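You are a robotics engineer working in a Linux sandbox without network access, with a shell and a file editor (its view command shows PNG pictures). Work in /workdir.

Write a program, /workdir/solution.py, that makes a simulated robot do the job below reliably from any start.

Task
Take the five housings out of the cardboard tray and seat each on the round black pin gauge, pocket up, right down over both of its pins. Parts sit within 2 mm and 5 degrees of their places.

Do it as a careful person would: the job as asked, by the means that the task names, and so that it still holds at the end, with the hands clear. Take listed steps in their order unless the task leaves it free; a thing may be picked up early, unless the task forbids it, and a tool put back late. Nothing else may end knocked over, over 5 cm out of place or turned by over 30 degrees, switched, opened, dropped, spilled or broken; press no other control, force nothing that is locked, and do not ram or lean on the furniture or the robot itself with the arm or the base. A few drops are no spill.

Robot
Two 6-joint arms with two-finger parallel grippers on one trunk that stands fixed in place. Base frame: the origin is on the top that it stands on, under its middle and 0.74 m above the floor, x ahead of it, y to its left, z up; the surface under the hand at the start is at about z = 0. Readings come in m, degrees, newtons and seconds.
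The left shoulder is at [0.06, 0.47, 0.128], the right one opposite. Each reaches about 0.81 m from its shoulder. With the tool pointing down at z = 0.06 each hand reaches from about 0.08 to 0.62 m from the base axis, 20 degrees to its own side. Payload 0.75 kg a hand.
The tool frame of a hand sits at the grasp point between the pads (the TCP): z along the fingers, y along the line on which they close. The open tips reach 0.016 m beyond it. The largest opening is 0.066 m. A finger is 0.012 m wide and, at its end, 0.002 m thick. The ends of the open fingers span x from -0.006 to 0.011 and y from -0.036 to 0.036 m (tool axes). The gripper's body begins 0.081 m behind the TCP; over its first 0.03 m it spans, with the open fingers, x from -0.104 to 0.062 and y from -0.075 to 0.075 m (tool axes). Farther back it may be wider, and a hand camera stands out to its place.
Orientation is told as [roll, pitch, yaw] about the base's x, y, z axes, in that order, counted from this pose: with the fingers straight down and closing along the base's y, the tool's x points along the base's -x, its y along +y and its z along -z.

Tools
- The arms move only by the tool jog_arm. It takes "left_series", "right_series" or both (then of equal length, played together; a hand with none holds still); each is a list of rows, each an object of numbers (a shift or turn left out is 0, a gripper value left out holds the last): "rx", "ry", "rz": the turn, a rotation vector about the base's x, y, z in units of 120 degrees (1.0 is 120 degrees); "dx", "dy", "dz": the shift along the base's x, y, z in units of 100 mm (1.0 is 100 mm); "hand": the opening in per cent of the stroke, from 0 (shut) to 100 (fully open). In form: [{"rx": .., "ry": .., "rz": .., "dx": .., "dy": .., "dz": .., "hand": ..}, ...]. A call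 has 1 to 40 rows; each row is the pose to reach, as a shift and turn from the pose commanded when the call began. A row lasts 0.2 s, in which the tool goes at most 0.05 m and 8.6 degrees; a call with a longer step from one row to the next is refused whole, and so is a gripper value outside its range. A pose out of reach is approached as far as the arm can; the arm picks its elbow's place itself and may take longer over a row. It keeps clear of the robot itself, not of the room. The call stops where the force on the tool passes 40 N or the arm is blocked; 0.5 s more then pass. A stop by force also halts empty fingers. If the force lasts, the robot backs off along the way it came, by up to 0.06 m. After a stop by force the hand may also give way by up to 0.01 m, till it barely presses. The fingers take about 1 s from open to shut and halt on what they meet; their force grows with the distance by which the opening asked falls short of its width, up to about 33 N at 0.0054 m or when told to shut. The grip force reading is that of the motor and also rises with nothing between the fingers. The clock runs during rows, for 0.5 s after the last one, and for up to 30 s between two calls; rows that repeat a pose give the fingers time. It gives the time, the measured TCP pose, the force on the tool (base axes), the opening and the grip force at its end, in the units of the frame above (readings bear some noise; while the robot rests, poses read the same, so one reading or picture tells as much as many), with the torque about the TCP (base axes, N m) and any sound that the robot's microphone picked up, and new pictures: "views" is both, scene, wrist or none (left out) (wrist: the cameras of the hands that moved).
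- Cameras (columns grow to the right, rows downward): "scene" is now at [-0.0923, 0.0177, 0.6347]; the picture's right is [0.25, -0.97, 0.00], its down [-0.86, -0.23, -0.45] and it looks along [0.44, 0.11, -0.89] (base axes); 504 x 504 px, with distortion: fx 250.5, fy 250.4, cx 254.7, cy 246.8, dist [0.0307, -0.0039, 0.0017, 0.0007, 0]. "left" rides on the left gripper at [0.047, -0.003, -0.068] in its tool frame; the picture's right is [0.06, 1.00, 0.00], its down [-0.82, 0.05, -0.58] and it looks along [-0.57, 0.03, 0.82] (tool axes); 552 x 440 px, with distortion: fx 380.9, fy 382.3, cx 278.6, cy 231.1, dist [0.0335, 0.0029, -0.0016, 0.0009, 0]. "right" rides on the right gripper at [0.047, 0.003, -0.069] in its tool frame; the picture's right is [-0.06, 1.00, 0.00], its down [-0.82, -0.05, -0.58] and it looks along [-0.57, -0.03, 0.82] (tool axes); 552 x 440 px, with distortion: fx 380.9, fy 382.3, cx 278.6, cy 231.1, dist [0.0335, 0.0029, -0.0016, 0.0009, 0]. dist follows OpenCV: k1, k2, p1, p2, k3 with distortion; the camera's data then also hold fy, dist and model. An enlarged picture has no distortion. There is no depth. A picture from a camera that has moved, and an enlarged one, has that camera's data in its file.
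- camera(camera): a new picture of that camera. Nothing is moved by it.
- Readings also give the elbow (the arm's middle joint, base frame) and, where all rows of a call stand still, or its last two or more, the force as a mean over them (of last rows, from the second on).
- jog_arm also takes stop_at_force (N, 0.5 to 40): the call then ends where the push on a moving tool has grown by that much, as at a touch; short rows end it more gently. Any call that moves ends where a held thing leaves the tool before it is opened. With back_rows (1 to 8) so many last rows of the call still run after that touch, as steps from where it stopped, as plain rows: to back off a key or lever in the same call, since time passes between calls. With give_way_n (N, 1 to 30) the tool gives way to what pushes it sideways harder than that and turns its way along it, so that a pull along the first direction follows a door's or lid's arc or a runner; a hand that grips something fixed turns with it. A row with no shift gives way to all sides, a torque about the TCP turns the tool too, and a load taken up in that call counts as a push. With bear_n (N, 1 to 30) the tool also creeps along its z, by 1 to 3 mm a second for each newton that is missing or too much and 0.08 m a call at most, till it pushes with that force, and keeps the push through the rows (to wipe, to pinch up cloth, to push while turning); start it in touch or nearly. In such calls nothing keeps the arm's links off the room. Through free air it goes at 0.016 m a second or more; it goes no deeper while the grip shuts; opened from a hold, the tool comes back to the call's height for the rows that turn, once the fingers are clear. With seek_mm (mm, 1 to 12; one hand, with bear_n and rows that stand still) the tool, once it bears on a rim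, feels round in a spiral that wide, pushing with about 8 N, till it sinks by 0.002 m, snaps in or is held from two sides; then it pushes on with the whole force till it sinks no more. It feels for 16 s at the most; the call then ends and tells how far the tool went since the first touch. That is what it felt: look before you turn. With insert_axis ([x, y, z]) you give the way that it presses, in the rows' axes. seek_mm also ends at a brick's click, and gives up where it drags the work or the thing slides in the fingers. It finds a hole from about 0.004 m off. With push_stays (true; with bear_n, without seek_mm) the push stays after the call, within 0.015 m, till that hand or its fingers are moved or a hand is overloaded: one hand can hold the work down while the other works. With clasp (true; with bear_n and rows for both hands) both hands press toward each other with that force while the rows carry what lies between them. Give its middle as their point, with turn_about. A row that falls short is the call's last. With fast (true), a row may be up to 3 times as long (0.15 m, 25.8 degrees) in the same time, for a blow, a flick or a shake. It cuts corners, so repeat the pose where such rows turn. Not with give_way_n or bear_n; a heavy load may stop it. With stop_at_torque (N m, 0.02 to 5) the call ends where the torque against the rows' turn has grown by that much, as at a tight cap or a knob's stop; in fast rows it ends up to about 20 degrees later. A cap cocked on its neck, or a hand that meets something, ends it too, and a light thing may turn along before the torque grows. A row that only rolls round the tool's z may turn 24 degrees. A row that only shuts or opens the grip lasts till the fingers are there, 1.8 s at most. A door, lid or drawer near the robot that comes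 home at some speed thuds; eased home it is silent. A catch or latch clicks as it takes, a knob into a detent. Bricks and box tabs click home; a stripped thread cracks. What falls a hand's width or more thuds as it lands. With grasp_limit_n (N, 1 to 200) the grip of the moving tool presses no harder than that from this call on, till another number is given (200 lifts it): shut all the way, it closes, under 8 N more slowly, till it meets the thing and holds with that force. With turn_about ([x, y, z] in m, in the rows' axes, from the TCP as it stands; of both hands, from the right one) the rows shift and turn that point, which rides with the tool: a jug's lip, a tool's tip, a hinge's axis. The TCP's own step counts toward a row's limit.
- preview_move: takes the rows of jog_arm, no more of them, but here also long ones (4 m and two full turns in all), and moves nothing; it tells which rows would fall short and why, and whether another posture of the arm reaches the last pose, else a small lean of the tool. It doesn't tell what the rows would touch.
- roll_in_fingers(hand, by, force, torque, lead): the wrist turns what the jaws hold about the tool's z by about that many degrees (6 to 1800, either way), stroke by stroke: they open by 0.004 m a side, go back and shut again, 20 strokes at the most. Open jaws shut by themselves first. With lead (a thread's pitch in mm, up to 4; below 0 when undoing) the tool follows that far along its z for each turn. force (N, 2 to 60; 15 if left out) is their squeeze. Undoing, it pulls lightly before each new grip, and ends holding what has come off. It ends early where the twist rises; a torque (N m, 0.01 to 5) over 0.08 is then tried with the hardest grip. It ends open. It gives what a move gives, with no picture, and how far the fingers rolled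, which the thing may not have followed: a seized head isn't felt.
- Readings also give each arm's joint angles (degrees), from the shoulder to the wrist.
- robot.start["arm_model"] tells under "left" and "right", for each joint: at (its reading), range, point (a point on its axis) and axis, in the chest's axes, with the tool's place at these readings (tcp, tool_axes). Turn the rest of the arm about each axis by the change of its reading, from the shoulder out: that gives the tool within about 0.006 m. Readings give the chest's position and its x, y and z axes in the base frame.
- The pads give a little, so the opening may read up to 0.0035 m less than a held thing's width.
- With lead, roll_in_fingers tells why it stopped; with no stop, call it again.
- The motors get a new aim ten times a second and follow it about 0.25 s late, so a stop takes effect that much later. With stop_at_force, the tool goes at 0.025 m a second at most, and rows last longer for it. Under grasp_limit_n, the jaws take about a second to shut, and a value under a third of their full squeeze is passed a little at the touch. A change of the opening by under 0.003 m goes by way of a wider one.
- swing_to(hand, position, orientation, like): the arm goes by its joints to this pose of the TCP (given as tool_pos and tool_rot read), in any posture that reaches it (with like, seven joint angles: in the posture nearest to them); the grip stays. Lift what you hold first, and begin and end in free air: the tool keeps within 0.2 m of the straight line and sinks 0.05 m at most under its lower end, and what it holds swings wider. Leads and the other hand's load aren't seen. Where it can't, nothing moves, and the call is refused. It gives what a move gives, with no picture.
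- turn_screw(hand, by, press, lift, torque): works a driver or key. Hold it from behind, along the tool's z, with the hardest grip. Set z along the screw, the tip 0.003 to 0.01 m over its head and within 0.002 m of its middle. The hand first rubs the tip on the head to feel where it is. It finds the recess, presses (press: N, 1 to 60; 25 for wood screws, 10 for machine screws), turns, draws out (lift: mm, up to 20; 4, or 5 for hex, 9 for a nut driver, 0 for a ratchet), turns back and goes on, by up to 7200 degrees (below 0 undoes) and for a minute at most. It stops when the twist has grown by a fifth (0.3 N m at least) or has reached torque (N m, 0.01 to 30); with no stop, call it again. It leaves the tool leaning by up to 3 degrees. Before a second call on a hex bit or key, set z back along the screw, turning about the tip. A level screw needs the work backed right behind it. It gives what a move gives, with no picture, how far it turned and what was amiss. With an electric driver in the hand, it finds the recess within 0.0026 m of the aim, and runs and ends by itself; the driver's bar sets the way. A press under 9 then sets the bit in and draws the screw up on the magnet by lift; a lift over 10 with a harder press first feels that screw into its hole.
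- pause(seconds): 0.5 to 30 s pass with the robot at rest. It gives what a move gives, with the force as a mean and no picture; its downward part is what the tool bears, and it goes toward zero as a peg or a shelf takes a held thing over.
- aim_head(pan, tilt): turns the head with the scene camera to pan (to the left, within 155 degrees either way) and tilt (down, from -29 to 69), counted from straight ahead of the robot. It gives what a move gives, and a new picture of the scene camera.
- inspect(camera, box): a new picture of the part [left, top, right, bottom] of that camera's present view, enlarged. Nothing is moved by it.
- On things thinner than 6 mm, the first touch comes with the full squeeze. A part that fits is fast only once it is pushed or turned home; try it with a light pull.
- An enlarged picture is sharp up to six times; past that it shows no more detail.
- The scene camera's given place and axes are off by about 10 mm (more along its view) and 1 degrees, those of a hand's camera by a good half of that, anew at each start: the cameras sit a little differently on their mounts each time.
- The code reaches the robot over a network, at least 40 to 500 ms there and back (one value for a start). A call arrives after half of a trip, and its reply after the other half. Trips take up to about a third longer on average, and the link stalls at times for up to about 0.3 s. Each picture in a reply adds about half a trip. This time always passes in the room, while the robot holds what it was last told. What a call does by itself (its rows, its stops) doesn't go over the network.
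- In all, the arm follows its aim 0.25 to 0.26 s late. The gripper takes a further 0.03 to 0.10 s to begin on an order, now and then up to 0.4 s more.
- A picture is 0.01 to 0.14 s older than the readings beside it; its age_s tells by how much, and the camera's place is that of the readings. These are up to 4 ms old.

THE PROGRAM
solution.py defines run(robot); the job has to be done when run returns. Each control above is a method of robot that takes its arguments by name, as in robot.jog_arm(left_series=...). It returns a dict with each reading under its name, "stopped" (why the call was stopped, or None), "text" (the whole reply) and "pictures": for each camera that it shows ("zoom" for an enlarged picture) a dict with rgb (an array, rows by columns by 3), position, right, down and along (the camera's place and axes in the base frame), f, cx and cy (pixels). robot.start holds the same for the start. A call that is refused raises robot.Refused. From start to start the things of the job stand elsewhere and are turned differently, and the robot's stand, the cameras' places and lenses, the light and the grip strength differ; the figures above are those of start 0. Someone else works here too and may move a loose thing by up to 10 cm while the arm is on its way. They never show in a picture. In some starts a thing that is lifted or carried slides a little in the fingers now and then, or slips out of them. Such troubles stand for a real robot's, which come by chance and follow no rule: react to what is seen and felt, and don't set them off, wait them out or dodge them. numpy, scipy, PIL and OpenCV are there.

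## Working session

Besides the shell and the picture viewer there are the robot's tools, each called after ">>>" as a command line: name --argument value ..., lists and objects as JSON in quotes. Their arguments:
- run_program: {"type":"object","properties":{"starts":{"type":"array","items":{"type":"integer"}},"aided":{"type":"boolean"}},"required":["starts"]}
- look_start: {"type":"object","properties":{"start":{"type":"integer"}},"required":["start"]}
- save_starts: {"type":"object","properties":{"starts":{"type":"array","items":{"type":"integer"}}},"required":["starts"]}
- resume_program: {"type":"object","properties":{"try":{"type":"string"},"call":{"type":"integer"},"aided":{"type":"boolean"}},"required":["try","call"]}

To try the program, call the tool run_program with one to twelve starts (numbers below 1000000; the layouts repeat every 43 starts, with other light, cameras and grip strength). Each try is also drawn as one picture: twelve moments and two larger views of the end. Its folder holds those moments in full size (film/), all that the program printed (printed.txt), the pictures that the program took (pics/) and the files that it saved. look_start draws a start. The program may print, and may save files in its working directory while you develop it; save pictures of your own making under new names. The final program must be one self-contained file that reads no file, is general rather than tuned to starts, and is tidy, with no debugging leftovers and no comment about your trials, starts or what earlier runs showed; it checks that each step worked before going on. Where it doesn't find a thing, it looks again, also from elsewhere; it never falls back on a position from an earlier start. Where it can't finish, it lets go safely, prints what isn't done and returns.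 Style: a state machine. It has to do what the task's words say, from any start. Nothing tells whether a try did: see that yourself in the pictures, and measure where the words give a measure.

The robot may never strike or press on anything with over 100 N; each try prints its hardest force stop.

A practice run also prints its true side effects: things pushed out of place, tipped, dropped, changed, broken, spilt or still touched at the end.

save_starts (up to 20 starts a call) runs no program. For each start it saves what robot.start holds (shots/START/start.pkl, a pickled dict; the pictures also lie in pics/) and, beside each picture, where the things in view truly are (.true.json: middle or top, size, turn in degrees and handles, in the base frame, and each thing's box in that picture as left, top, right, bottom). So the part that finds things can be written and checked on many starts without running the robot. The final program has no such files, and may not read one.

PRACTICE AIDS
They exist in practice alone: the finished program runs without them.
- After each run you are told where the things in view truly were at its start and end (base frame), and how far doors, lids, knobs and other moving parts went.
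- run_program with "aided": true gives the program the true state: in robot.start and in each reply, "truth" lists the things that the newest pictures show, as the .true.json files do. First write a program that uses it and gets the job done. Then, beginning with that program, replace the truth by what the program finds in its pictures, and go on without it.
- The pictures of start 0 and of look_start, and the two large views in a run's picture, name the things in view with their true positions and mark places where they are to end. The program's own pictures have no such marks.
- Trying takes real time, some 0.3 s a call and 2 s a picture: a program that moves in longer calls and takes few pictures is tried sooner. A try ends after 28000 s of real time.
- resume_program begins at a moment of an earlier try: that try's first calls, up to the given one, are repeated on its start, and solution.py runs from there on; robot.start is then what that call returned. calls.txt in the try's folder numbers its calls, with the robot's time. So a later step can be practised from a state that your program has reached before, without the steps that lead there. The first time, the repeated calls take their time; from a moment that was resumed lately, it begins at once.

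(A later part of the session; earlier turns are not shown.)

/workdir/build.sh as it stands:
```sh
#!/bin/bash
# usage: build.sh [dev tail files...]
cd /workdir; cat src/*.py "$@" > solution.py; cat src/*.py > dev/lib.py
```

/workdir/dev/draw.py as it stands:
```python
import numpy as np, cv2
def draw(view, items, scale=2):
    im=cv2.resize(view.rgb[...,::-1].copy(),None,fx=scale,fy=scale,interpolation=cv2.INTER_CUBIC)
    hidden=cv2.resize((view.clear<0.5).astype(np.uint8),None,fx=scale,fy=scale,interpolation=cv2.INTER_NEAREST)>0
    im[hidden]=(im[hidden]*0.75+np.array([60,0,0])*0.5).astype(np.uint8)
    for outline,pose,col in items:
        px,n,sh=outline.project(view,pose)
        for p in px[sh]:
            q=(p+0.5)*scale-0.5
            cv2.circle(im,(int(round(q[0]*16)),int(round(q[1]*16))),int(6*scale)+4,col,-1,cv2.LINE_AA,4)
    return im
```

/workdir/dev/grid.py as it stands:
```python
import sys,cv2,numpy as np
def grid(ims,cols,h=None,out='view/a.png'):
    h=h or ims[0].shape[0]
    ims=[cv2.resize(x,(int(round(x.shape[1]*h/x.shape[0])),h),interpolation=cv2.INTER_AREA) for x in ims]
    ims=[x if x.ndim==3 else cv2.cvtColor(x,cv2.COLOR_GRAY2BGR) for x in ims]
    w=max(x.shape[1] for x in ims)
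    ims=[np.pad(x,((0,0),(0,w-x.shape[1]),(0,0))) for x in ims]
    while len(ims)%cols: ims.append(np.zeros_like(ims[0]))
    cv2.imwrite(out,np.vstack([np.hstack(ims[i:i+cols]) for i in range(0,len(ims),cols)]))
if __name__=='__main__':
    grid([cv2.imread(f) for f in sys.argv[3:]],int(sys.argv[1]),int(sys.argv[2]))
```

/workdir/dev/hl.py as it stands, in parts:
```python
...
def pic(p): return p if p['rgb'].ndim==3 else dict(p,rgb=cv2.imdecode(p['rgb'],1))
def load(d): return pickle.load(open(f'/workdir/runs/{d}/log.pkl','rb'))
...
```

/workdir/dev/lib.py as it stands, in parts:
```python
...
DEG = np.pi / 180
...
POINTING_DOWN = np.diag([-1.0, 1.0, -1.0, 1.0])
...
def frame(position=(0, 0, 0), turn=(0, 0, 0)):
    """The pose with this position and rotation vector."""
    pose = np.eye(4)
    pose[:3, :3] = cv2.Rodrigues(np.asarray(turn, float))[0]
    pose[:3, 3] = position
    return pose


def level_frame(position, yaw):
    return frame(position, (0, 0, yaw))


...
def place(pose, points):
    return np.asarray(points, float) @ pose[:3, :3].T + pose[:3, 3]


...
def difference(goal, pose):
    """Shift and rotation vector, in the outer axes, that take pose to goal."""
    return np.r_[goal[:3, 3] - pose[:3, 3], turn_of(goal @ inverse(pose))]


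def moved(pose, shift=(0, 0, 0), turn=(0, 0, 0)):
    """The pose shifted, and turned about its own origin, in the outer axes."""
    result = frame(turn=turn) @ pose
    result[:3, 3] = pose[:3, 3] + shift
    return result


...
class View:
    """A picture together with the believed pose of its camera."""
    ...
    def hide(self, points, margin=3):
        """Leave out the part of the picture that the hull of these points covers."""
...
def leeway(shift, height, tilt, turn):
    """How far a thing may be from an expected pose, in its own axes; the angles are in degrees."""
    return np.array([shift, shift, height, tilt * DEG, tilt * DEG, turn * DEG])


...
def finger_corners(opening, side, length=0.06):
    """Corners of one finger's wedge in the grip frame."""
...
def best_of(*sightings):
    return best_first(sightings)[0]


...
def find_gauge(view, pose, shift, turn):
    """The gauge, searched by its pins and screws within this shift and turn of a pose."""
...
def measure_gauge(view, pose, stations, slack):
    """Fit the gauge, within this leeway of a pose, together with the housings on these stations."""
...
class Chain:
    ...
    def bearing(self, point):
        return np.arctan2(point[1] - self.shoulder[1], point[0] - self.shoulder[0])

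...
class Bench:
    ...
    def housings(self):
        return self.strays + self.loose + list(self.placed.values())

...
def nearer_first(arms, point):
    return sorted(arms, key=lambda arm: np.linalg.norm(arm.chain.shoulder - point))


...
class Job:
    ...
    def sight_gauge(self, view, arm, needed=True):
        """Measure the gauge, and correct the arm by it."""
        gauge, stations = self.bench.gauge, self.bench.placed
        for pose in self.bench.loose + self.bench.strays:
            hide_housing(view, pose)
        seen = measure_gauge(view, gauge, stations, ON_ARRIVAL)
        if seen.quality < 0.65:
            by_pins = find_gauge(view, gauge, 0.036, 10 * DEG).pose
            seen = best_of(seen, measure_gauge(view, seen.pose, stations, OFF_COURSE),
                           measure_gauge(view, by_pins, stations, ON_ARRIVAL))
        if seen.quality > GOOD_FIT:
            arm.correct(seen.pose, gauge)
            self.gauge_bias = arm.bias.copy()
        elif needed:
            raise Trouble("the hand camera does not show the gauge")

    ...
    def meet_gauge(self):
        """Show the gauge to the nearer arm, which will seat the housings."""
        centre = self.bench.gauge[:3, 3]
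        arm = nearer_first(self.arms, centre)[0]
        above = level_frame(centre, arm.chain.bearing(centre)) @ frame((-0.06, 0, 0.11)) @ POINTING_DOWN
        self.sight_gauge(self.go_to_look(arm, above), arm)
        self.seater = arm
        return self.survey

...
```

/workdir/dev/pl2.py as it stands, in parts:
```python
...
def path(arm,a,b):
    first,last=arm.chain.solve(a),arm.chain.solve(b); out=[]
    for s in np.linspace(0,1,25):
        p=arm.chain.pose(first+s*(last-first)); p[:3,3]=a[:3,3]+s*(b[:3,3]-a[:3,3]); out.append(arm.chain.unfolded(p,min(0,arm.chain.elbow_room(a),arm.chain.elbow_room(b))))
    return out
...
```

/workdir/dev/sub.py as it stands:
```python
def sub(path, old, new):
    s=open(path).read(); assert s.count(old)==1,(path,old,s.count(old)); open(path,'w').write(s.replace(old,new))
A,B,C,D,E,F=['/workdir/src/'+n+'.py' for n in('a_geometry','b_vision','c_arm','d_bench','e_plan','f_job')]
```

```bash
cd /workdir && python3 - <<'E'
import json,glob,collections
c=collections.Counter(); ex={}
for f in glob.glob('shots/*/pics/*.true.json'):
    d=json.load(open(f))
    for k in d: c['key:'+k]+=1
    for t in d['things']:
        c[t['name']]+=1; ex[t['name']]=t
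print(c)
for k,v in ex.items(): print(v)
E
sed -n 330,556p src/b_vision.py; sed -n 606,612p src/b_vision.py
```

```text
Counter({'deburred housing': 645, 'key:time_s': 129, 'key:things': 129, 'tagged cardboard tray': 129, 'gauging leaflet': 117})
{'name': 'deburred housing', 'centre': [0.206, 0.034, 0.012], 'size': [0.066, 0.051, 0.017], 'yaw': -4.0, 'tilt': 0, 'foot_top_z': [0.003, 0.02]}
{'name': 'tagged cardboard tray', 'centre': [0.266, 0.172, 0.026], 'size': [0.206, 0.459, 0.052], 'yaw': -14.0, 'tilt': 0, 'foot_top_z': [0.0, 0.052], 'box': [-15, -7, 329, 102]}
{'name': 'gauging leaflet', 'centre': [0.623, -0.124, 0.133], 'size': [0.42, 0.193, 0.265], 'yaw': -88.0, 'tilt': 0, 'foot_top_z': [0.0, 0.265], 'box': [-11, 286, 16, 315]}
        count = int(np.linalg.norm(end - start) / 0.008)
        pieces += [line("rim", (*start, top), (*end, top), count), line("foot", (*start, 0), (*end, 0), count)]
    return Outline(pieces, tray_facing)


def finger_outline(opening):
    """The fingers' silhouette as the hand camera sees it, in the grip frame."""
    inner = opening / 2 - 0.00013
    top, top_way = np.array([0.005, inner + 0.00135, 0]), np.array([0.199, 0.434, -1])
    low, low_way = np.array([-0.00494, inner, 0]), np.array([-0.358, 0.097, -1])
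    sides = [(top + 0.024 * top_way, top + 0.003 * top_way, 16), ((0.003, inner, 0), (-0.003, inner, 0), 10),
             (low + 0.003 * low_way, low + 0.04 * low_way, 18)]
    return Outline([line("finger", np.multiply(start, (1, side, 1)), np.multiply(end, (1, side, 1)), count, -side)
                    for side in (-1, 1) for start, end, count in sides])


def finger_corners(opening, side, length=0.06):
    """Corners of one finger's wedge in the grip frame."""
    inner = opening / 2
    tip = grid([-0.005, 0.005], [inner, inner + 0.002], [0])
    root = grid([-0.005 - 0.36 * length, 0.005 + 0.22 * length],
                [inner + 0.09 * length, inner + 0.002 + 0.42 * length], [-length])
    return np.vstack([tip, root]) * (1, side, 1)


GAUGE_MARKS = gauge_marks()
HOUSING, GAUGE, TRAY = housing_outline(), gauge_outline(), tray_outline()
RINGS, HEADING_MARKS = HOUSING.only("rim", "pocket", "foot", "step", "floor", "boss"), HOUSING.only("ear", "hole")
SIDE_PIECES = side_pieces()
PINS = GAUGE.only("pin", "screw")
BODY_HULL = cylinder(0, BODY_RADIUS, 0, HOUSING_HEIGHT, 24)
EAR_HULL = np.vstack([cylinder(x, EAR_RADIUS, 0, HOUSING_HEIGHT, 12) for x in (0.024, EAR_OFFSET)])
HULL = np.vstack([BODY_HULL, EAR_HULL])


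def hide_housing(view, pose):
    view.hide(place(pose, BODY_HULL))
    view.hide(place(pose, EAR_HULL))


def lowest(pose):
    """The height of a housing's lowest point."""
    return place(pose, HULL)[:, 2].min()


def unrest(pose):
    """How far a housing's body and ear are from both touching a level floor."""
    return abs(place(pose, EAR_HULL)[:, 2].min() - place(pose, BODY_HULL)[:, 2].min())


def flanks(part, eye, middle, radius):
    """The two lines at which the housing's body or ear turns away from an eye."""
    x, y = eye[:2] - middle
    angles = np.arctan2(y, x) + np.arccos(min(radius / np.hypot(x, y), 1)) * np.array([-1, 1])
    feet = middle + radius * np.c_[np.cos(angles), np.sin(angles)]
    return [line(part, (*foot, 0.002), (*foot, 0.015), 9) for foot in feet]


def behind(points, eye, middle, radius):
    """Which points the housing's body or ear hides from an eye."""
    sight, offset = eye - points, points[:, :2] - middle
    first, last = np.sort(np.clip((np.array([0.0005, HOUSING_HEIGHT - 0.0005]) - points[:, 2:]) / sight[:, 2:], 0, 1)).T
    nearest = np.clip(-(offset * sight[:, :2]).sum(1) / (sight[:, :2] ** 2).sum(1), first, last)
    return (last > first) & (np.linalg.norm(offset + nearest[:, None] * sight[:, :2], axis=1) < radius - 0.00003)


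def housing_shown(view, pose):
    """The edges that a housing shows in a view from any side, evenly spread in the picture."""
    eye, body, ear = place(inverse(pose), view.eye), ((0, 0), BODY_RADIUS), ((EAR_OFFSET, 0), EAR_RADIUS)
    whole = Outline(HOUSING.pieces + SIDE_PIECES + flanks("flank", eye, *body) + flanks("ear", eye, *ear))
    shown = np.where(whole.on("step", "floor", "boss", "hole"), housing_facing(whole, eye) & (eye[2] > HOUSING_HEIGHT),
                     ~behind(whole.points, eye, *body) & ~behind(whole.points, eye, *ear))
    cells = np.round(view.project(place(pose, whole.points)) / (0.0015 * view.pixels_per_metre(pose[:3, 3]))) @ (1, 1e4)
    chosen = np.flatnonzero(shown)[np.unique(cells[shown], return_index=True)[1]]
    marks = whole.on("ear", "hole", "notch")[chosen]
    return Outline([whole.piece("body", chosen[~marks]), whole.piece("mark", chosen[marks])])


# ---------------------------------------------------------------- finding things

GOOD_FIT, CLEAR_FIT = 0.5, 0.57


def find_fingers(view, grip, opening):
    """The grip frame's pose, searched near where it is expected, and the fit's quality."""
    outline = finger_outline(opening)
    _, normals, _ = outline.project(view, grip)
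    across = 3 * normals * outline.sense[:, None]
    brightness = np.log(view.smooth.max(2) + 10)
    shift = np.zeros(3)
    for steps in (span(0.021, 0.0015), span(0.0015, 0.0005)):
        shifts = shift + grid(steps, steps, steps)
        pixels = view.project(place(grip, outline.points + shifts[:, None]))
        contrast = sample(brightness, pixels - across) - sample(brightness, pixels + across)
        shift = shifts[np.clip(contrast, -0.5, 0.5).mean(1).argmax()]
    pose = outline.fit(view, grip @ frame(shift), (4, 3, 2, 2), leeway(0.01, 0.01, 0.23, 0.23))
    return pose, outline.quality(view, pose)


def ring_scores(field, radii):
    """At each pixel, how well circles of these radii about it follow the picture's edges."""
    half = int(max(radii)) + 3
    down, right = np.mgrid[-half:half + 1, -half:half + 1]
    weight = sum(np.exp(-((np.hypot(down, right) - radius) / 0.8) ** 2) for radius in radii)
    doubled = np.exp(2j * np.arctan2(down, right)) * weight / weight.sum()
    return sum(cv2.filter2D(field[..., k], -1, kernel.astype(np.float32), borderType=cv2.BORDER_CONSTANT)
               for k, kernel in enumerate((doubled.real, doubled.imag)))


def find_rims(view, low, high, floor, scales, step, least):
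    """Level poses, best first, at which a housing's rim may lie."""
    points, image, seen = view.plan(low, high, floor + HOUSING_HEIGHT, step)
    field = direction_field(image, 0.8, 0.03) * ndimage.binary_erosion(seen, iterations=2)[..., None]
    scores = np.stack([ring_scores(field, np.array([BODY_RADIUS, POCKET_RADIUS]) * scale / step) for scale in scales])
    reach = int(0.006 / step) | 1
    return [frame(view.eye + (points[row, column] - view.eye) / scales[k] - (0, 0, HOUSING_HEIGHT))
            for k, row, column in peaks(scores, (3, reach, reach), least)]


@dataclass
class Sighting:
    pose: np.ndarray
    quality: float


def best_first(sightings):
    return sorted(sightings, key=lambda seen: -seen.quality)


def best_of(*sightings):
    return best_first(sightings)[0]


def heading_score(view, pose):
    """How much the ear and the screw holes speak for this heading, or against it; 0 if hidden."""
    return (HEADING_MARKS.agreement(view, pose) - 0.3).sum() / len(HEADING_MARKS.points)


def measure_from_aside(view, pose, slack):
    """Fit a housing that does not turn its pocket to the camera. A hidden ear is taken to rest on the floor."""
    def score(option):
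        return (housing_shown(view, option).agreement(view, option) - 0.3).sum() - 200 * unrest(option)

    body = housing_shown(view, pose).only("body")
    pose = body.explore(view, body.slide(view, pose, slack[0]), slack)
    pose = max((pose @ level_frame((0, 0, 0), yaw) for yaw in sorted(span(slack[5], 4 * DEG), key=abs)), key=score)
    pose = housing_shown(view, pose).fit(view, pose, (2.5, 2, 1.5, 1.5), slack)
    return Sighting(pose, housing_shown(view, pose).support(view, pose))


def measure_housing(view, pose, slack):
    """Fit a housing that is within this leeway of a pose."""
    eye = place(inverse(pose), view.eye)
    if eye[2] < 0.55 * np.linalg.norm(eye):
        return measure_from_aside(view, pose, slack)
    pose = RINGS.explore(view, RINGS.slide(view, pose, slack[0]), slack)
    if RINGS.quality(view, pose) > 0.3:
        turned = [pose @ level_frame((0, 0, 0), yaw) for yaw in sorted(span(slack[5], 2 * DEG), key=abs)]
        pose = HOUSING.fit(view, max(turned, key=lambda option: heading_score(view, option)), (2.5, 2, 1.5, 1.5), slack)
    return Sighting(pose, HOUSING.quality(view, pose, 0.45) + min(heading_score(view, pose), 0))


def find_housings(view, low, high, floor, scales, slack, tries=14):
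    """The housings in a region of the picture, best first."""
    found = []
    for rim in find_rims(view, low, high, floor, scales, 0.001, 0.2)[:tries]:
        if not any(seen.quality > 0.7 and spacing(seen.pose, rim) < 0.035 for seen in found):
            found.append(measure_housing(view, rim, slack))
    return distinct(found)


def find_busy_places(view, low, high):
    """Places, best first, where edges of all directions crowd together as they do on a housing."""
    points, image, seen = view.plan(low, high, BODY_RADIUS, 0.001)
    field = direction_field(image, 0.8, 0.03) * ndimage.binary_erosion(seen, iterations=2)[..., None]
    layers = np.dstack([field, np.linalg.norm(field, axis=2)])
    means = cv2.GaussianBlur(layers, (0, 0), 15, borderType=cv2.BORDER_CONSTANT)
    crowding = means[..., 2] - np.linalg.norm(means[..., :2], axis=2)
    return [points[row, column] for row, column in peaks(crowding, 31, 0.06)]


def find_toppled(view, spot, floor):
    """The housing, lying any way on a floor, that best explains the picture about a place."""
    def slid(pose, reach):
        body = housing_shown(view, pose).only("body")
        shifted = body.slide(view, pose, reach, 22)
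        shifted = moved(shifted, turn=np.cross(unit(pose[:3, 3] - view.eye), unit(shifted[:3, 3] - view.eye)))
        return Sighting(shifted, body.support(view, shifted))

    poses, sight = [], spot - view.eye
    for k in np.arange(0.5, 400):
        pose = level_frame((0, 0, 0), 2.4 * k) @ frame(turn=(0, np.arccos(1 - k / 200), 0)) @ frame(-MIDDLE)
        poses.append(moved(pose, spot + sight * (floor - place(pose, BODY_HULL)[:, 2].min() - spot[2]) / sight[2]))
    for reach, count in ((0.033, 80), (0.008, 8)):
        poses = [seen.pose for seen in best_first(slid(pose, reach) for pose in poses)[:count]]
    slack = leeway(0.003, 0.003, 5, 180)
    best = best_of(*(measure_housing(view, pose, slack) for pose in poses))
    return best_of(best, measure_housing(view, best.pose @ frame(2 * MIDDLE, (np.pi, 0, 0)), slack))


def distinct(sightings):
    """The good sightings, best first, one for each place."""
    kept = []
    for seen in best_first(sightings):
        if seen.quality > GOOD_FIT and all(spacing(seen.pose, other.pose) > 0.035 for other in kept):
            kept.append(seen)
    return kept


def find_discs(view, low, high):
    """Places, best first, of dark discs of the gauge's size."""
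    step = 0.003
    points, image, seen = view.plan(low, high, PLATE_HEIGHT, step)
    field = direction_field(image, 1.0, 0.04) * seen[..., None]
    rings = np.max([ring_scores(field, [PLATE_RADIUS * scale / step]) for scale in (0.95, 0.975, 1, 1.025, 1.05)], 0)
    brightness = np.log(image.mean(2) + 10)
    dark = cv2.blur(brightness, (45, 45)) < np.median(brightness[seen])
    return [points[row, column] for row, column in peaks(rings * dark, 31, 0.3)]


def spot_image(view, point):
    """Small spots that are brighter than their surroundings, as the pin tops and screws are."""
    size = int(0.012 * view.pixels_per_metre(point)) | 1
    brightness = np.log(view.smooth.min(2) + 15)
    kernel = cv2.getStructuringElement(cv2.MORPH_ELLIPSE, (size, size))
    return np.clip(cv2.morphologyEx(brightness, cv2.MORPH_TOPHAT, kernel) - 0.15, 0, 0.4) * view.clear

    options.sort(key=lambda option: -TRAY.quality(view, option))
    fits = [TRAY.fit(view, option, (3, 2, 2, 1.5), leeway(0.02, 0.0005, 0.17, 6)) for option in options[:3]]
    return best_of(*(Sighting(pose, TRAY.quality(view, pose)) for pose in fits))
```

```bash
cd /workdir && python3 - <<'E'
import sys; sys.path.insert(0,'dev')
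from sub import *
sub(F,'''        """Show the gauge to the nearer arm, which will seat the housings."""
        centre = self.bench.gauge[:3, 3]
        arm = nearer_first(self.arms, centre)[0]
        above = level_frame(centre, arm.chain.bearing(centre)) @ frame((-0.06, 0, 0.11)) @ POINTING_DOWN
''','''        """Show the gauge to the nearer arm, which will seat the housings; after a trouble, from another height."""
        centre, height = self.bench.gauge[:3, 3], 0.11 + self.patience % 3 * 0.02
        arm = nearer_first(self.arms, centre)[0]
        above = level_frame(centre, arm.chain.bearing(centre)) @ frame((-0.06, 0, height)) @ POINTING_DOWN
''')
sub(F,'find_gauge(view, gauge, 0.036, 10 * DEG)','find_gauge(view, gauge, 0.048, 10 * DEG)')
E
./build.sh dev/tail_dev.py; awk 'length>120' src/*.py; python3 -c "import sys; sys.path.insert(0,'dev'); import lib"; sed -n 1,40p dev/t22.py; cat dev/hl.py
```

```text
# lead needed by each joint against posture
from hl import *
import glob
out=[]
for d in sorted(glob.glob('/workdir/runs/024_*')+glob.glob('/workdir/runs/026_*')):
    st,log=pickle.load(open(d+'/log.pkl','rb')); ch={s:Chain(st,s) for s in('left','right')}; cmd={}; q={}
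    for name,k,r in log:
        if name=='swing_to':
            s=k['hand']; T=np.eye(4); T[:3,:3]=Rotation.from_euler('xyz',k['orientation'],degrees=True).as_matrix(); T=T@POINTING_DOWN; T[:3,3]=k['position']; cmd[s]=T
        elif name=='jog_arm':
            s='left' if 'left_series' in k else 'right'; rows=k[s+'_series']
            if r['stopped'] or any('out of reach' in x for x in r): cmd[s]=None
            if cmd.get(s) is not None and 'dx' in rows[-1]:
                P=[moved(cmd[s],np.array([w['dx'],w['dy'],w['dz']])*0.1,np.array([w['rx'],w['ry'],w['rz']])*120*DEG) for w in rows]
                cmd[s]=P[-1]; j=np.radians(r[s+'_joint angles'])[JOINTS]
                if len(P)>=9 and s in q:
                    a=[ch[s].solve(p@frame(TIP_IN_TOOL),j) for p in (P[-8],P[-6],P[-2])]
                    mono=(np.sign(a[2]-a[1])==np.sign(a[1]-a[0]))&(np.sign(a[2]-a[0])==np.sign(j-q[s]))&(np.abs(a[2]-a[0])>1*DEG)&(np.abs(j-q[s])>1.5*DEG)
                    g=ch[s].pose(j); way,slope=ch[s].reach(g)
                    if g[2,3]>0.03: out.append((int(d.split('start')[1]),s=='left',np.hypot(*way[:2]),ch[s].upper*np.cos(slope),np.hypot(*(g[:2,3]-ch[s].shoulder[:2])),r[s+'_gripper_width'],*((a[2]-j)/DEG),*(np.sign(a[2]-a[0])*mono)))
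        for s in ch:
            if s+'_joint angles' in r: q[s]=np.radians(r[s+'_joint angles'])[JOINTS]
R=np.array(out); np.save('lag.npy',R); print(R.shape)
for J in range(6):
    for sg in(-1,1):
        txt=''
        for lo in np.arange(0.1,0.6,0.07):
            m=(R[:,12+J]==sg)&(R[:,2]>=lo)&(R[:,2]<lo+0.07)
            txt+=f' {np.median(R[m,6+J]):5.2f}±{R[m,6+J].std():.2f}({m.sum():3d})' if m.sum()>2 else ' '*16
        print(J,f'{sg:2d}',txt)
# helpers for logged hand views
import sys,pickle; sys.path.insert(0,'/workdir/dev')
from lib import *
from draw import draw
from grid import grid as montage
def pic(p): return p if p['rgb'].ndim==3 else dict(p,rgb=cv2.imdecode(p['rgb'],1))
def load(d): return pickle.load(open(f'/workdir/runs/{d}/log.pkl','rb'))
def handview(log,n):
    name,k,r=log[n-1]; side=k['camera']; p=pic(r['pictures'][side])
    return View(p,camera_pose(p)),r,side
```

```bash
cd /workdir/dev && cat > t24.py <<'E'
# first sight of the gauge with two search ranges, also with added offsets
from hl import *
import glob
from multiprocessing import Pool
def one(d):
    try: V=pickle.load(open(d+'/views.pkl','rb')); st,log=pickle.load(open(d+'/log.pkl','rb'))
    except Exception: return None
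    v=[x for x in V if x.get('state')=='meet_gauge']
    if not v: return None
    v=v[0]; out=[]
    def sight(shift,rng):
        view=View(pic(log[v['n']-1][2]['pictures'][v['side']]),v['pose'])
        for s in(-1,1): view.hide(place(v['grip'],finger_corners(v['opening'],s)))
        g=moved(v['gauge'],shift)
        seen=measure_gauge(view,g,{},leeway(0.012,0.005,2,2))
        if seen.quality<0.65:
            bp=find_gauge(view,g,rng,10*DEG).pose
            seen=best_of(seen,measure_gauge(view,seen.pose,{},leeway(0.03,0.01,5,5)),measure_gauge(view,bp,{},leeway(0.012,0.005,2,2)))
        return seen
    ref=sight((0,0,0),0.036)
    for shift in[(0,0,0),(0.025,0,0),(0,-0.025,0),(-0.02,0.02,0)]:
        for rng in(0.036,0.048):
            s=sight(shift,rng); e=np.abs(difference(s.pose,ref.pose)*[1e3,1e3,1e3,1/DEG,1/DEG,1/DEG]).max()
            out.append(0 if e<2 else 1 if s.quality<0.5 else 2)
    return d[-12:],round(ref.quality,2),out
if __name__=='__main__':
    R=[r for r in Pool(4).map(one,sorted(glob.glob('/workdir/runs/024_*')+glob.glob('/workdir/runs/029_*')+glob.glob('/workdir/runs/017_*'))) if r]
    A=np.array([r[2] for r in R]); print(len(R),'lost',(A==1).sum(0),'wrong',(A==2).sum(0))
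    for r in R:
        if any(r[2]): print(r)
E
time python3 t24.py
```

```text
36 lost [0 0 1 0 0 0 0 0] wrong [0 0 0 0 0 0 0 0]
('024_start100', np.float64(0.87), [0, 0, 1, 0, 0, 0, 0, 0])
real	2m13.540s
user	4m6.057s
sys	0m7.692s
```

>>> run_program --starts '[228,142,127,128,130,138,151,250,247,185,170,171]'

```text
start 228: the program ran to its end; ended at 274 s after 119 calls; force stops 0; side effects: none; picture: runs/030_start228/film.png
truly, at the start (base frame, m): deburred housing middle [0.251, 0.293, 0.012], turned 116.0 degrees; deburred housing middle [0.334, 0.196, 0.012], turned -74.0 degrees; deburred housing middle [0.224, 0.075, 0.012], turned -112.0 degrees; deburred housing middle [0.354, 0.062, 0.012], turned -41.0 degrees; deburred housing middle [0.238, -0.032, 0.012], turned 96.0 degrees; gauging leaflet middle [0.559, -0.128, 0.133], turned -94.0 degrees; tagged cardboard tray middle [0.267, 0.139, 0.026], turned 10.0 degrees
truly, at the end (base frame, m): deburred housing middle [0.334, 0.196, 0.012], turned -74.0 degrees; deburred housing middle [0.125, -0.09, 0.009], turned 44.0 degrees; deburred housing middle [0.282, -0.27, 0.027], turned 36.0 degrees; tagged cardboard tray middle [0.267, 0.139, 0.026], turned 10.0 degrees; gauging leaflet middle [0.559, -0.128, 0.133], turned -94.0 degrees
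of reach
survey: a pose is out of reach
survey: a pose is out of reach
survey: a pose is out of reach
survey: a pose is out of reach
survey: a pose is out of reach
survey: a pose is out of reach
survey: a pose is out of reach
survey: a pose is out of reach
survey: a pose is out of reach
survey: a pose is out of reach
survey: a pose is out of reach
survey: a pose is out of reach
survey: a pose is out of reach
survey: a pose is out of reach
survey: a pose is out of reach
survey: a pose is out of reach
survey: a pose is out of reach
survey: a pose is out of reach
survey: a pose is out of reach
survey: a pose is out of reach
survey: a pose is out of reach
survey: a pose is out of reach
survey: a pose is out of reach
survey: a pose is out of reach
survey: a pose is out of reach
survey: a pose is out of reach
survey: a pose is out of reach
survey: a pose is out of reach
survey: a pose is out of reach
survey: a pose is out of reach
survey: a pose is out of reach
survey: a pose is out of reach
survey: a pose is out of reach
survey: a pose is out of reach
survey: a pose is out of reach
survey: a pose is out of reach
survey: a pose is out of reach
survey: a pose is out of reach
survey: a pose is out of reach
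survey: a pose is out of reach
survey: a pose is out of reach
survey: a pose is out of reach
survey: a pose is out of reach
survey: a pose is out of reach
survey: a pose is out of reach
survey: a pose is out of reach
survey: a pose is out of reach
survey: a pose is out of reach
survey: a pose is out of reach
survey: a pose is out of reach
survey: a pose is out of reach
survey: a pose is out of reach
survey: a pose is out of reach
survey: a pose is out of reach
survey: a pose is out of reach
survey: a pose is out of reach
survey: a pose is out of reach
survey: a pose is out of reach
survey: a pose is out of reach
survey: a pose is out of reach
survey: a pose is out of reach
survey: a pose is out of reach
survey: a pose is out of reach
survey: a pose is out of reach
survey: a pose is out of reach
survey: a pose is out of reach
survey: a pose is out of reach
survey: a pose is out of reach
survey: a pose is out of reach
survey: a pose is out of reach
survey: a pose is out of reach
survey: a pose is out of reach
survey: a pose is out of reach
finish: a pose is out of reach
finish: a pose is out of reach
finish: a pose is out of reach
finish: a pose is out of reach
finish: a pose is out of reach
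finish: a pose is out of reach
Not done: 4 of the 5 housings not seated.

start 142: the program ran to its end; ended at 834 s after 415 calls; force stops 0; side effects: none; picture: runs/030_start142/film.png
truly, at the start (base frame, m): deburred housing middle [0.251, 0.293, 0.012], turned 116.0 degrees; deburred housing middle [0.334, 0.196, 0.012], turned -74.0 degrees; deburred housing middle [0.224, 0.075, 0.012], turned -112.0 degrees; deburred housing middle [0.354, 0.062, 0.012], turned -41.0 degrees; deburred housing middle [0.238, -0.032, 0.012], turned 96.0 degrees; gauging leaflet middle [0.559, -0.128, 0.133], turned -94.0 degrees; tagged cardboard tray middle [0.267, 0.139, 0.026], turned 10.0 degrees
truly, at the end (base frame, m): deburred housing middle [0.349, -0.178, 0.027], turned -108.0 degrees; deburred housing middle [0.39, -0.235, 0.027], turned 180.0 degrees; deburred housing middle [0.282, -0.2, 0.027], turned -36.0 degrees; deburred housing middle [0.349, -0.292, 0.027], turned 108.0 degrees; deburred housing middle [0.282, -0.27, 0.027], turned 36.0 degrees; tagged cardboard tray middle [0.268, 0.138, 0.026], turned 10.0 degrees; gauging leaflet middle [0.559, -0.128, 0.133], turned -94.0 degrees
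carry: the right arm stopped: stopped in row 15 (right hand): the held thing left the tool; the commanded pose is now the measured one
All housings are seated.

start 127: the program ran to its end; ended at 873 s after 418 calls; force stops 0; side effects: none; picture: runs/030_start127/film.png
truly, at the start (base frame, m): deburred housing middle [0.24, 0.274, 0.012], turned -25.0 degrees; deburred housing middle [0.304, 0.17, 0.012], turned -19.0 degrees; deburred housing middle [0.195, 0.105, 0.012], turned -163.0 degrees; deburred housing middle [0.382, 0.054, 0.009], turned 44.0 degrees; deburred housing middle [0.206, -0.046, 0.012], turned -131.0 degrees; gauging leaflet middle [0.549, -0.106, 0.133], turned -90.0 degrees; tagged cardboard tray middle [0.25, 0.125, 0.026], turned -5.0 degrees
truly, at the end (base frame, m): deburred housing middle [0.249, -0.178, 0.027], turned -108.0 degrees; deburred housing middle [0.29, -0.235, 0.027], turned -180.0 degrees; deburred housing middle [0.182, -0.2, 0.027], turned -36.0 degrees; deburred housing middle [0.248, -0.292, 0.027], turned 108.0 degrees; deburred housing middle [0.181, -0.27, 0.027], turned 36.0 degrees; tagged cardboard tray middle [0.25, 0.124, 0.026], turned -5.0 degrees; gauging leaflet middle [0.549, -0.106, 0.133], turned -90.0 degrees
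take: the housing is no longer where it was
All housings are seated.

start 128: the program ran to its end; ended at 806 s after 383 calls; force stops 0; side effects: none; picture: runs/030_start128/film.png
truly, at the start (base frame, m): deburred housing middle [0.338, 0.308, 0.012], turned -4.0 degrees; deburred housing middle [0.386, 0.21, 0.012], turned -75.0 degrees; deburred housing middle [0.299, 0.079, 0.012], turned 160.0 degrees; deburred housing middle [0.394, 0.058, 0.012], turned -80.0 degrees; deburred housing middle [0.289, -0.036, 0.012], turned -53.0 degrees; tagged cardboard tray middle [0.336, 0.123, 0.026], turned 4.0 degrees; gauging leaflet middle [0.646, -0.163, 0.133], turned -95.0 degrees
truly, at the end (base frame, m): deburred housing middle [0.349, -0.178, 0.027], turned -108.0 degrees; deburred housing middle [0.39, -0.235, 0.027], turned 180.0 degrees; deburred housing middle [0.282, -0.2, 0.027], turned -36.0 degrees; deburred housing middle [0.348, -0.292, 0.027], turned 108.0 degrees; deburred housing middle [0.282, -0.27, 0.027], turned 36.0 degrees; tagged cardboard tray middle [0.336, 0.123, 0.026], turned 4.0 degrees
take: the housing is no longer where it was
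All housings are seated.

start 130: the program ran to its end; ended at 828 s after 359 calls; force stops 0; side effects: none; picture: runs/030_start130/film.png
truly, at the start (base frame, m): deburred housing middle [0.316, -0.333, 0.012], turned -135.0 degrees; deburred housing middle [0.228, -0.251, 0.012], turned 76.0 degrees; deburred housing middle [0.284, -0.186, 0.012], turned -99.0 degrees; deburred housing middle [0.205, -0.108, 0.012], turned -39.0 degrees; deburred housing middle [0.206, 0.002, 0.012], turned -103.0 degrees; tagged cardboard tray middle [0.246, -0.178, 0.026], turned -169.0 degrees
truly, at the end (base frame, m): deburred housing middle [0.219, 0.2, 0.027], turned 144.0 degrees; deburred housing middle [0.152, 0.178, 0.027], turned 72.0 degrees; deburred housing middle [0.219, 0.27, 0.027], turned -144.0 degrees; deburred housing middle [0.11, 0.235, 0.027], turned 0.0 degrees; deburred housing middle [0.152, 0.292, 0.027], turned -72.0 degrees; tagged cardboard tray middle [0.247, -0.178, 0.026], turned -169.0 degrees
take: the housing is no longer where it was
All housings are seated.

start 138: the program ran to its end; ended at 670 s after 330 calls; force stops 0; side effects: none; picture: runs/030_start138/film.png
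truly, at the start (base frame, m): deburred housing middle [0.164, 0.301, 0.012], turned -164.0 degrees; deburred housing middle [0.259, 0.28, 0.012], turned -114.0 degrees; deburred housing middle [0.189, 0.135, 0.012], turned 69.0 degrees; deburred housing middle [0.275, 0.055, 0.012], turned -98.0 degrees; deburred housing middle [0.167, -0.022, 0.012], turned 21.0 degrees; gauging leaflet middle [0.465, -0.121, 0.133], turned -90.0 degrees; tagged cardboard tray middle [0.224, 0.12, 0.026], turned -1.0 degrees
truly, at the end (base frame, m): deburred housing middle [0.149, -0.178, 0.027], turned -108.0 degrees; deburred housing middle [0.082, -0.199, 0.027], turned -36.0 degrees; deburred housing middle [0.19, -0.235, 0.027], turned -180.0 degrees; deburred housing middle [0.081, -0.27, 0.027], turned 36.0 degrees; deburred housing middle [0.149, -0.292, 0.027], turned 108.0 degrees; tagged cardboard tray middle [0.224, 0.12, 0.026], turned -1.0 degrees; gauging leaflet middle [0.465, -0.121, 0.133], turned -90.0 degrees
All housings are seated.

start 151: the program ran to its end; ended at 934 s after 444 calls; force stops 0; side effects: none; picture: runs/030_start151/film.png
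truly, at the start (base frame, m): deburred housing middle [0.213, 0.277, 0.012], turned -53.0 degrees; deburred housing middle [0.301, 0.2, 0.012], turned -87.0 degrees; deburred housing middle [0.219, 0.18, 0.012], turned 62.0 degrees; deburred housing middle [0.267, 0.081, 0.012], turned 122.0 degrees; deburred housing middle [0.169, -0.009, 0.012], turned -9.0 degrees; gauging leaflet middle [0.568, -0.074, 0.133], turned -83.0 degrees; tagged cardboard tray middle [0.251, 0.161, 0.026], turned -8.0 degrees
truly, at the end (base frame, m): deburred housing middle [0.349, -0.178, 0.027], turned -108.0 degrees; deburred housing middle [0.39, -0.235, 0.027], turned 180.0 degrees; deburred housing middle [0.282, -0.2, 0.027], turned -35.0 degrees; deburred housing middle [0.349, -0.292, 0.027], turned 108.0 degrees; deburred housing middle [0.282, -0.27, 0.027], turned 36.0 degrees; tagged cardboard tray middle [0.252, 0.16, 0.026], turned -8.0 degrees
carry: the right arm stopped: stopped in row 9 (right hand): the held thing left the tool; the commanded pose is now the measured one
carry: the right arm stopped: stopped in row 11 (right hand): the held thing left the tool; the commanded pose is now the measured one
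All housings are seated.

start 250: the program ran to its end; ended at 886 s after 423 calls; force stops 0; side effects: none; picture: runs/030_start250/film.png
truly, at the start (base frame, m): deburred housing middle [0.411, 0.347, 0.012], turned 113.0 degrees; deburred housing middle [0.444, 0.248, 0.012], turned -112.0 degrees; deburred housing middle [0.38, 0.192, 0.012], turned 73.0 degrees; deburred housing middle [0.486, 0.15, 0.012], turned -71.0 degrees; deburred housing middle [0.434, -0.006, 0.012], turned -123.0 degrees; tagged cardboard tray middle [0.416, 0.179, 0.026], turned 3.0 degrees; gauging leaflet middle [0.662, -0.107, 0.133], turned -92.0 degrees
truly, at the end (base frame, m): deburred housing middle [0.349, -0.178, 0.027], turned -108.0 degrees; deburred housing middle [0.39, -0.235, 0.027], turned 180.0 degrees; deburred housing middle [0.282, -0.2, 0.027], turned -36.0 degrees; deburred housing middle [0.349, -0.292, 0.027], turned 108.0 degrees; deburred housing middle [0.282, -0.27, 0.027], turned 36.0 degrees; tagged cardboard tray middle [0.416, 0.179, 0.026], turned 3.0 degrees
take: the housing is no longer where it was
All housings are seated.

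start 247: the program ran to its end; ended at 901 s after 466 calls; force stops 0; side effects: none; picture: runs/030_start247/film.png
truly, at the start (base frame, m): deburred housing middle [0.304, 0.317, 0.012], turned -165.0 degrees; deburred housing middle [0.357, 0.239, 0.012], turned -109.0 degrees; deburred housing middle [0.271, 0.185, 0.012], turned 157.0 degrees; deburred housing middle [0.367, 0.095, 0.012], turned 136.0 degrees; deburred housing middle [0.322, 0.018, 0.012], turned 16.0 degrees; tagged cardboard tray middle [0.332, 0.169, 0.026], turned 6.0 degrees; gauging leaflet middle [0.631, -0.155, 0.133], turned -95.0 degrees
truly, at the end (base frame, m): deburred housing middle [0.349, -0.178, 0.027], turned -108.0 degrees; deburred housing middle [0.39, -0.235, 0.027], turned 180.0 degrees; deburred housing middle [0.282, -0.2, 0.027], turned -36.0 degrees; deburred housing middle [0.349, -0.292, 0.027], turned 108.0 degrees; deburred housing middle [0.282, -0.27, 0.027], turned 36.0 degrees; tagged cardboard tray middle [0.332, 0.169, 0.026], turned 6.0 degrees
carry: the right arm stopped: stopped in row 9 (right hand): the held thing left the tool; the commanded pose is now the measured one
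carry: the left arm stopped: stopped in row 10 (left hand): the held thing left the tool; the commanded pose is now the measured one
carry: the left arm stopped: stopped in row 13 (left hand): the held thing left the tool; the commanded pose is now the measured one
carry: the left arm stopped: stopped in row 15 (left hand): the held thing left the tool; the commanded pose is now the measured one
carry: the left arm stopped: stopped in row 9 (left hand): the held thing left the tool; the commanded pose is now the measured one
All housings are seated.

start 185: the program ran to its end; ended at 842 s after 382 calls; force stops 0; side effects: none; picture: runs/030_start185/film.png
truly, at the start (base frame, m): deburred housing middle [0.251, 0.293, 0.012], turned 116.0 degrees; deburred housing middle [0.334, 0.196, 0.012], turned -74.0 degrees; deburred housing middle [0.224, 0.075, 0.012], turned -112.0 degrees; deburred housing middle [0.354, 0.062, 0.012], turned -41.0 degrees; deburred housing middle [0.238, -0.032, 0.012], turned 96.0 degrees; gauging leaflet middle [0.559, -0.128, 0.133], turned -94.0 degrees; tagged cardboard tray middle [0.267, 0.139, 0.026], turned 10.0 degrees
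truly, at the end (base frame, m): deburred housing middle [0.349, -0.178, 0.027], turned -108.0 degrees; deburred housing middle [0.39, -0.235, 0.027], turned -180.0 degrees; deburred housing middle [0.282, -0.2, 0.027], turned -36.0 degrees; deburred housing middle [0.349, -0.292, 0.027], turned 108.0 degrees; deburred housing middle [0.282, -0.27, 0.027], turned 36.0 degrees; tagged cardboard tray middle [0.268, 0.139, 0.026], turned 10.0 degrees; gauging leaflet middle [0.559, -0.128, 0.133], turned -94.0 degrees
All housings are seated.

start 170: the program ran to its end; ended at 782 s after 364 calls; force stops 0; side effects: none; picture: runs/030_start170/film.png
truly, at the start (base frame, m): deburred housing middle [0.24, 0.274, 0.012], turned -25.0 degrees; deburred housing middle [0.304, 0.17, 0.012], turned -19.0 degrees; deburred housing middle [0.195, 0.105, 0.012], turned -163.0 degrees; deburred housing middle [0.382, 0.054, 0.009], turned 44.0 degrees; deburred housing middle [0.206, -0.046, 0.012], turned -131.0 degrees; gauging leaflet middle [0.549, -0.106, 0.133], turned -90.0 degrees; tagged cardboard tray middle [0.25, 0.125, 0.026], turned -5.0 degrees
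truly, at the end (base frame, m): deburred housing middle [0.249, -0.178, 0.027], turned -108.0 degrees; deburred housing middle [0.29, -0.235, 0.027], turned 180.0 degrees; deburred housing middle [0.182, -0.199, 0.027], turned -36.0 degrees; deburred housing middle [0.249, -0.292, 0.027], turned 108.0 degrees; deburred housing middle [0.182, -0.27, 0.027], turned 36.0 degrees; tagged cardboard tray middle [0.25, 0.124, 0.026], turned -5.0 degrees; gauging leaflet middle [0.549, -0.106, 0.133], turned -90.0 degrees
All housings are seated.

start 171: the program ran to its end; ended at 828 s after 397 calls; force stops 0; side effects: none; picture: runs/030_start171/film.png
truly, at the start (base frame, m): deburred housing middle [0.338, 0.308, 0.012], turned -4.0 degrees; deburred housing middle [0.386, 0.21, 0.012], turned -75.0 degrees; deburred housing middle [0.299, 0.079, 0.012], turned 160.0 degrees; deburred housing middle [0.394, 0.058, 0.012], turned -80.0 degrees; deburred housing middle [0.289, -0.036, 0.012], turned -53.0 degrees; tagged cardboard tray middle [0.336, 0.123, 0.026], turned 4.0 degrees; gauging leaflet middle [0.646, -0.163, 0.133], turned -95.0 degrees
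truly, at the end (base frame, m): deburred housing middle [0.348, -0.178, 0.027], turned -108.0 degrees; deburred housing middle [0.39, -0.235, 0.027], turned -179.0 degrees; deburred housing middle [0.282, -0.2, 0.027], turned -36.0 degrees; deburred housing middle [0.349, -0.292, 0.027], turned 108.0 degrees; deburred housing middle [0.282, -0.27, 0.027], turned 36.0 degrees; tagged cardboard tray middle [0.336, 0.123, 0.026], turned 4.0 degrees
carry: the right arm stopped: stopped in row 15 (right hand): the held thing left the tool; the commanded pose is now the measured one
All housings are seated.
```

```bash
cd /workdir; grep -v "^ " runs/030_start228/diag.txt | sed -n 1,200p | cut -c1-220 | awk '/TROUBLE/{c++} c<3' | tail -45; grep -n -A22 "Traceback" runs/030_start228/diag.txt | head -30
```

```text
[70] line_up t=154
[72]     held q0.90  vs plan [0.0,-0.2,-0.2,0.5,-0.5,-0.2] w 0.0502 z 46.1
[72]     gauge q0.72 off [0.2,0.3,-0.3,0.1,-0.0,0.1] held-goal [-1.1,0.2,29.1,-0.1,0.0,-0.0] F [-0.4,-3.0,-2.8]
[77]     held q0.89  vs plan [0.1,-0.2,-0.2,0.4,-0.5,-0.2] w 0.0502 z 33.6
[77]     gauge q0.68 off [0.1,-0.4,0.0,-0.0,-0.0,-0.1] held-goal [0.1,0.3,16.1,0.5,0.2,0.3] F [0.9,0.6,-2.4]
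[77] lower t=168
[79]     held q0.87  vs plan [0.2,-0.2,-0.4,0.4,-0.3,-0.2] w 0.0502 z 28.1
[79]     gauge q0.67 off [-0.1,0.2,-0.0,0.1,0.0,0.0] held-goal [0.3,0.5,10.6,0.0,0.7,-0.0] F [-1.5,0.2,-0.1]
[81]     held q0.86  vs plan [0.2,-0.2,-0.4,0.4,-0.3,-0.2] w 0.0502 z 21.3
[81]     gauge q0.74 off [-0.1,0.1,-0.0,-0.0,-0.0,-0.0] held-goal [-0.2,-0.3,3.8,0.5,0.3,-0.1] F [-0.1,1.2,-4.7]
[83]     held q0.87  vs plan [0.1,-0.2,-0.4,0.4,-0.4,-0.2] w 0.0502 z 17.7
[83]     gauge q0.72 off [-0.0,0.1,0.1,-0.0,-0.0,0.0] held-goal [0.1,-0.3,0.1,0.4,0.4,-0.1] F [-1.8,0.5,1.2]
[83] release t=179
[86] check t=186
[87]     gauge q0.72 off [-0.1,-0.5,0.2,-0.1,0.1,-0.0]  F [0.2,1.0,-0.2]
[87]     enter (271.2,-254.3,17.3 y36.8 t0.1) [0.6,-0.1,-0.2,-0.1,0.0,0.1]
[87] survey t=186
[91]     station q0.87 [0.8,-0.2,-0.5,0.3,-0.1,0.1]
[93]    loose (338.3,87.1,3.0 y-40.5 t0.0) (320.4,222.1,3.0 y-73.0 t0.0) (243.3,303.0,3.0 y116.7 t0.0) (218.5,100.2,3.0 y-111.0 t0.0) strays placed [3]
[93] choose t=194
[93]    move left (338.3,87.1,3.0 y-40.5 t0.0) diam 225 0 merit 10.7 -> (110.0,-70.0,0.0 y45.0 t0.0) None
[93] approach t=194
[96]     found ['(354.5,71.0,0.1 y-41.9 t3.9) q0.78']
[96]     housing q0.78 off [16.2,-16.1,-2.9,1.2,-3.7,-1.3] grip-goal [2.5,19.5,103.6,-1.1,3.7,1.2] F [-1.0,0.6,-1.4]
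[98] choose t=219
[98]    move left (338.3,87.1,3.0 y-40.5 t0.0) diam 225 0 merit 10.7 -> (110.0,-70.0,0.0 y45.0 t0.0) None
[98] approach t=219
[100]     found ['(338.5,87.4,2.9 y-40.7 t0.2) q0.82']
[100]     housing q0.82 off [0.2,0.3,-0.1,0.1,-0.2,-0.2] grip-goal [12.5,1.1,100.6,-0.1,0.1,0.2] F [-0.7,-0.3,-0.8]
[100] take t=230
[103]     housing q0.89 off [1.4,0.6,-0.4,0.0,0.4,0.1] grip-goal [-1.1,-1.0,62.3,-0.2,-0.5,0.1] F [4.5,-6.8,1.3]
[106]     housing q0.89 off [1.0,-0.1,0.0,0.0,-0.3,0.4] grip-goal [-1.3,0.4,21.5,0.1,0.2,-0.4] F [-2.4,3.5,-2.7]
[109]     housing q0.87 off [0.8,0.2,0.0,-0.1,0.7,0.7] grip-goal [-0.8,-0.7,0.2,-0.2,-0.7,-0.8] F [1.4,-3.3,-0.6]
[111]     held q0.83  vs plan [1.0,0.1,0.2,0.0,-0.6,-1.1] w 0.0501 z 3.2
[111] carry t=252
[113]     held q0.83  vs plan [1.2,-0.0,-0.1,0.7,-0.2,-1.5] w 0.0501 z 74.5
[115]     held q0.78 CHANGE [-0.0,0.0,-0.0,0.2,-1.5,1.5] vs plan [1.2,-0.0,-0.1,0.8,-1.7,0.1] w 0.0501 z 81.3
[115] set_down t=264
[119] survey t=274
[119] TROUBLE survey Trouble('a pose is out of reach') | truth 
[119] recover t=274
[119] survey t=274
[119] TROUBLE survey Trouble('a pose is out of reach') | truth 
[119] recover t=274
[119] survey t=274
```

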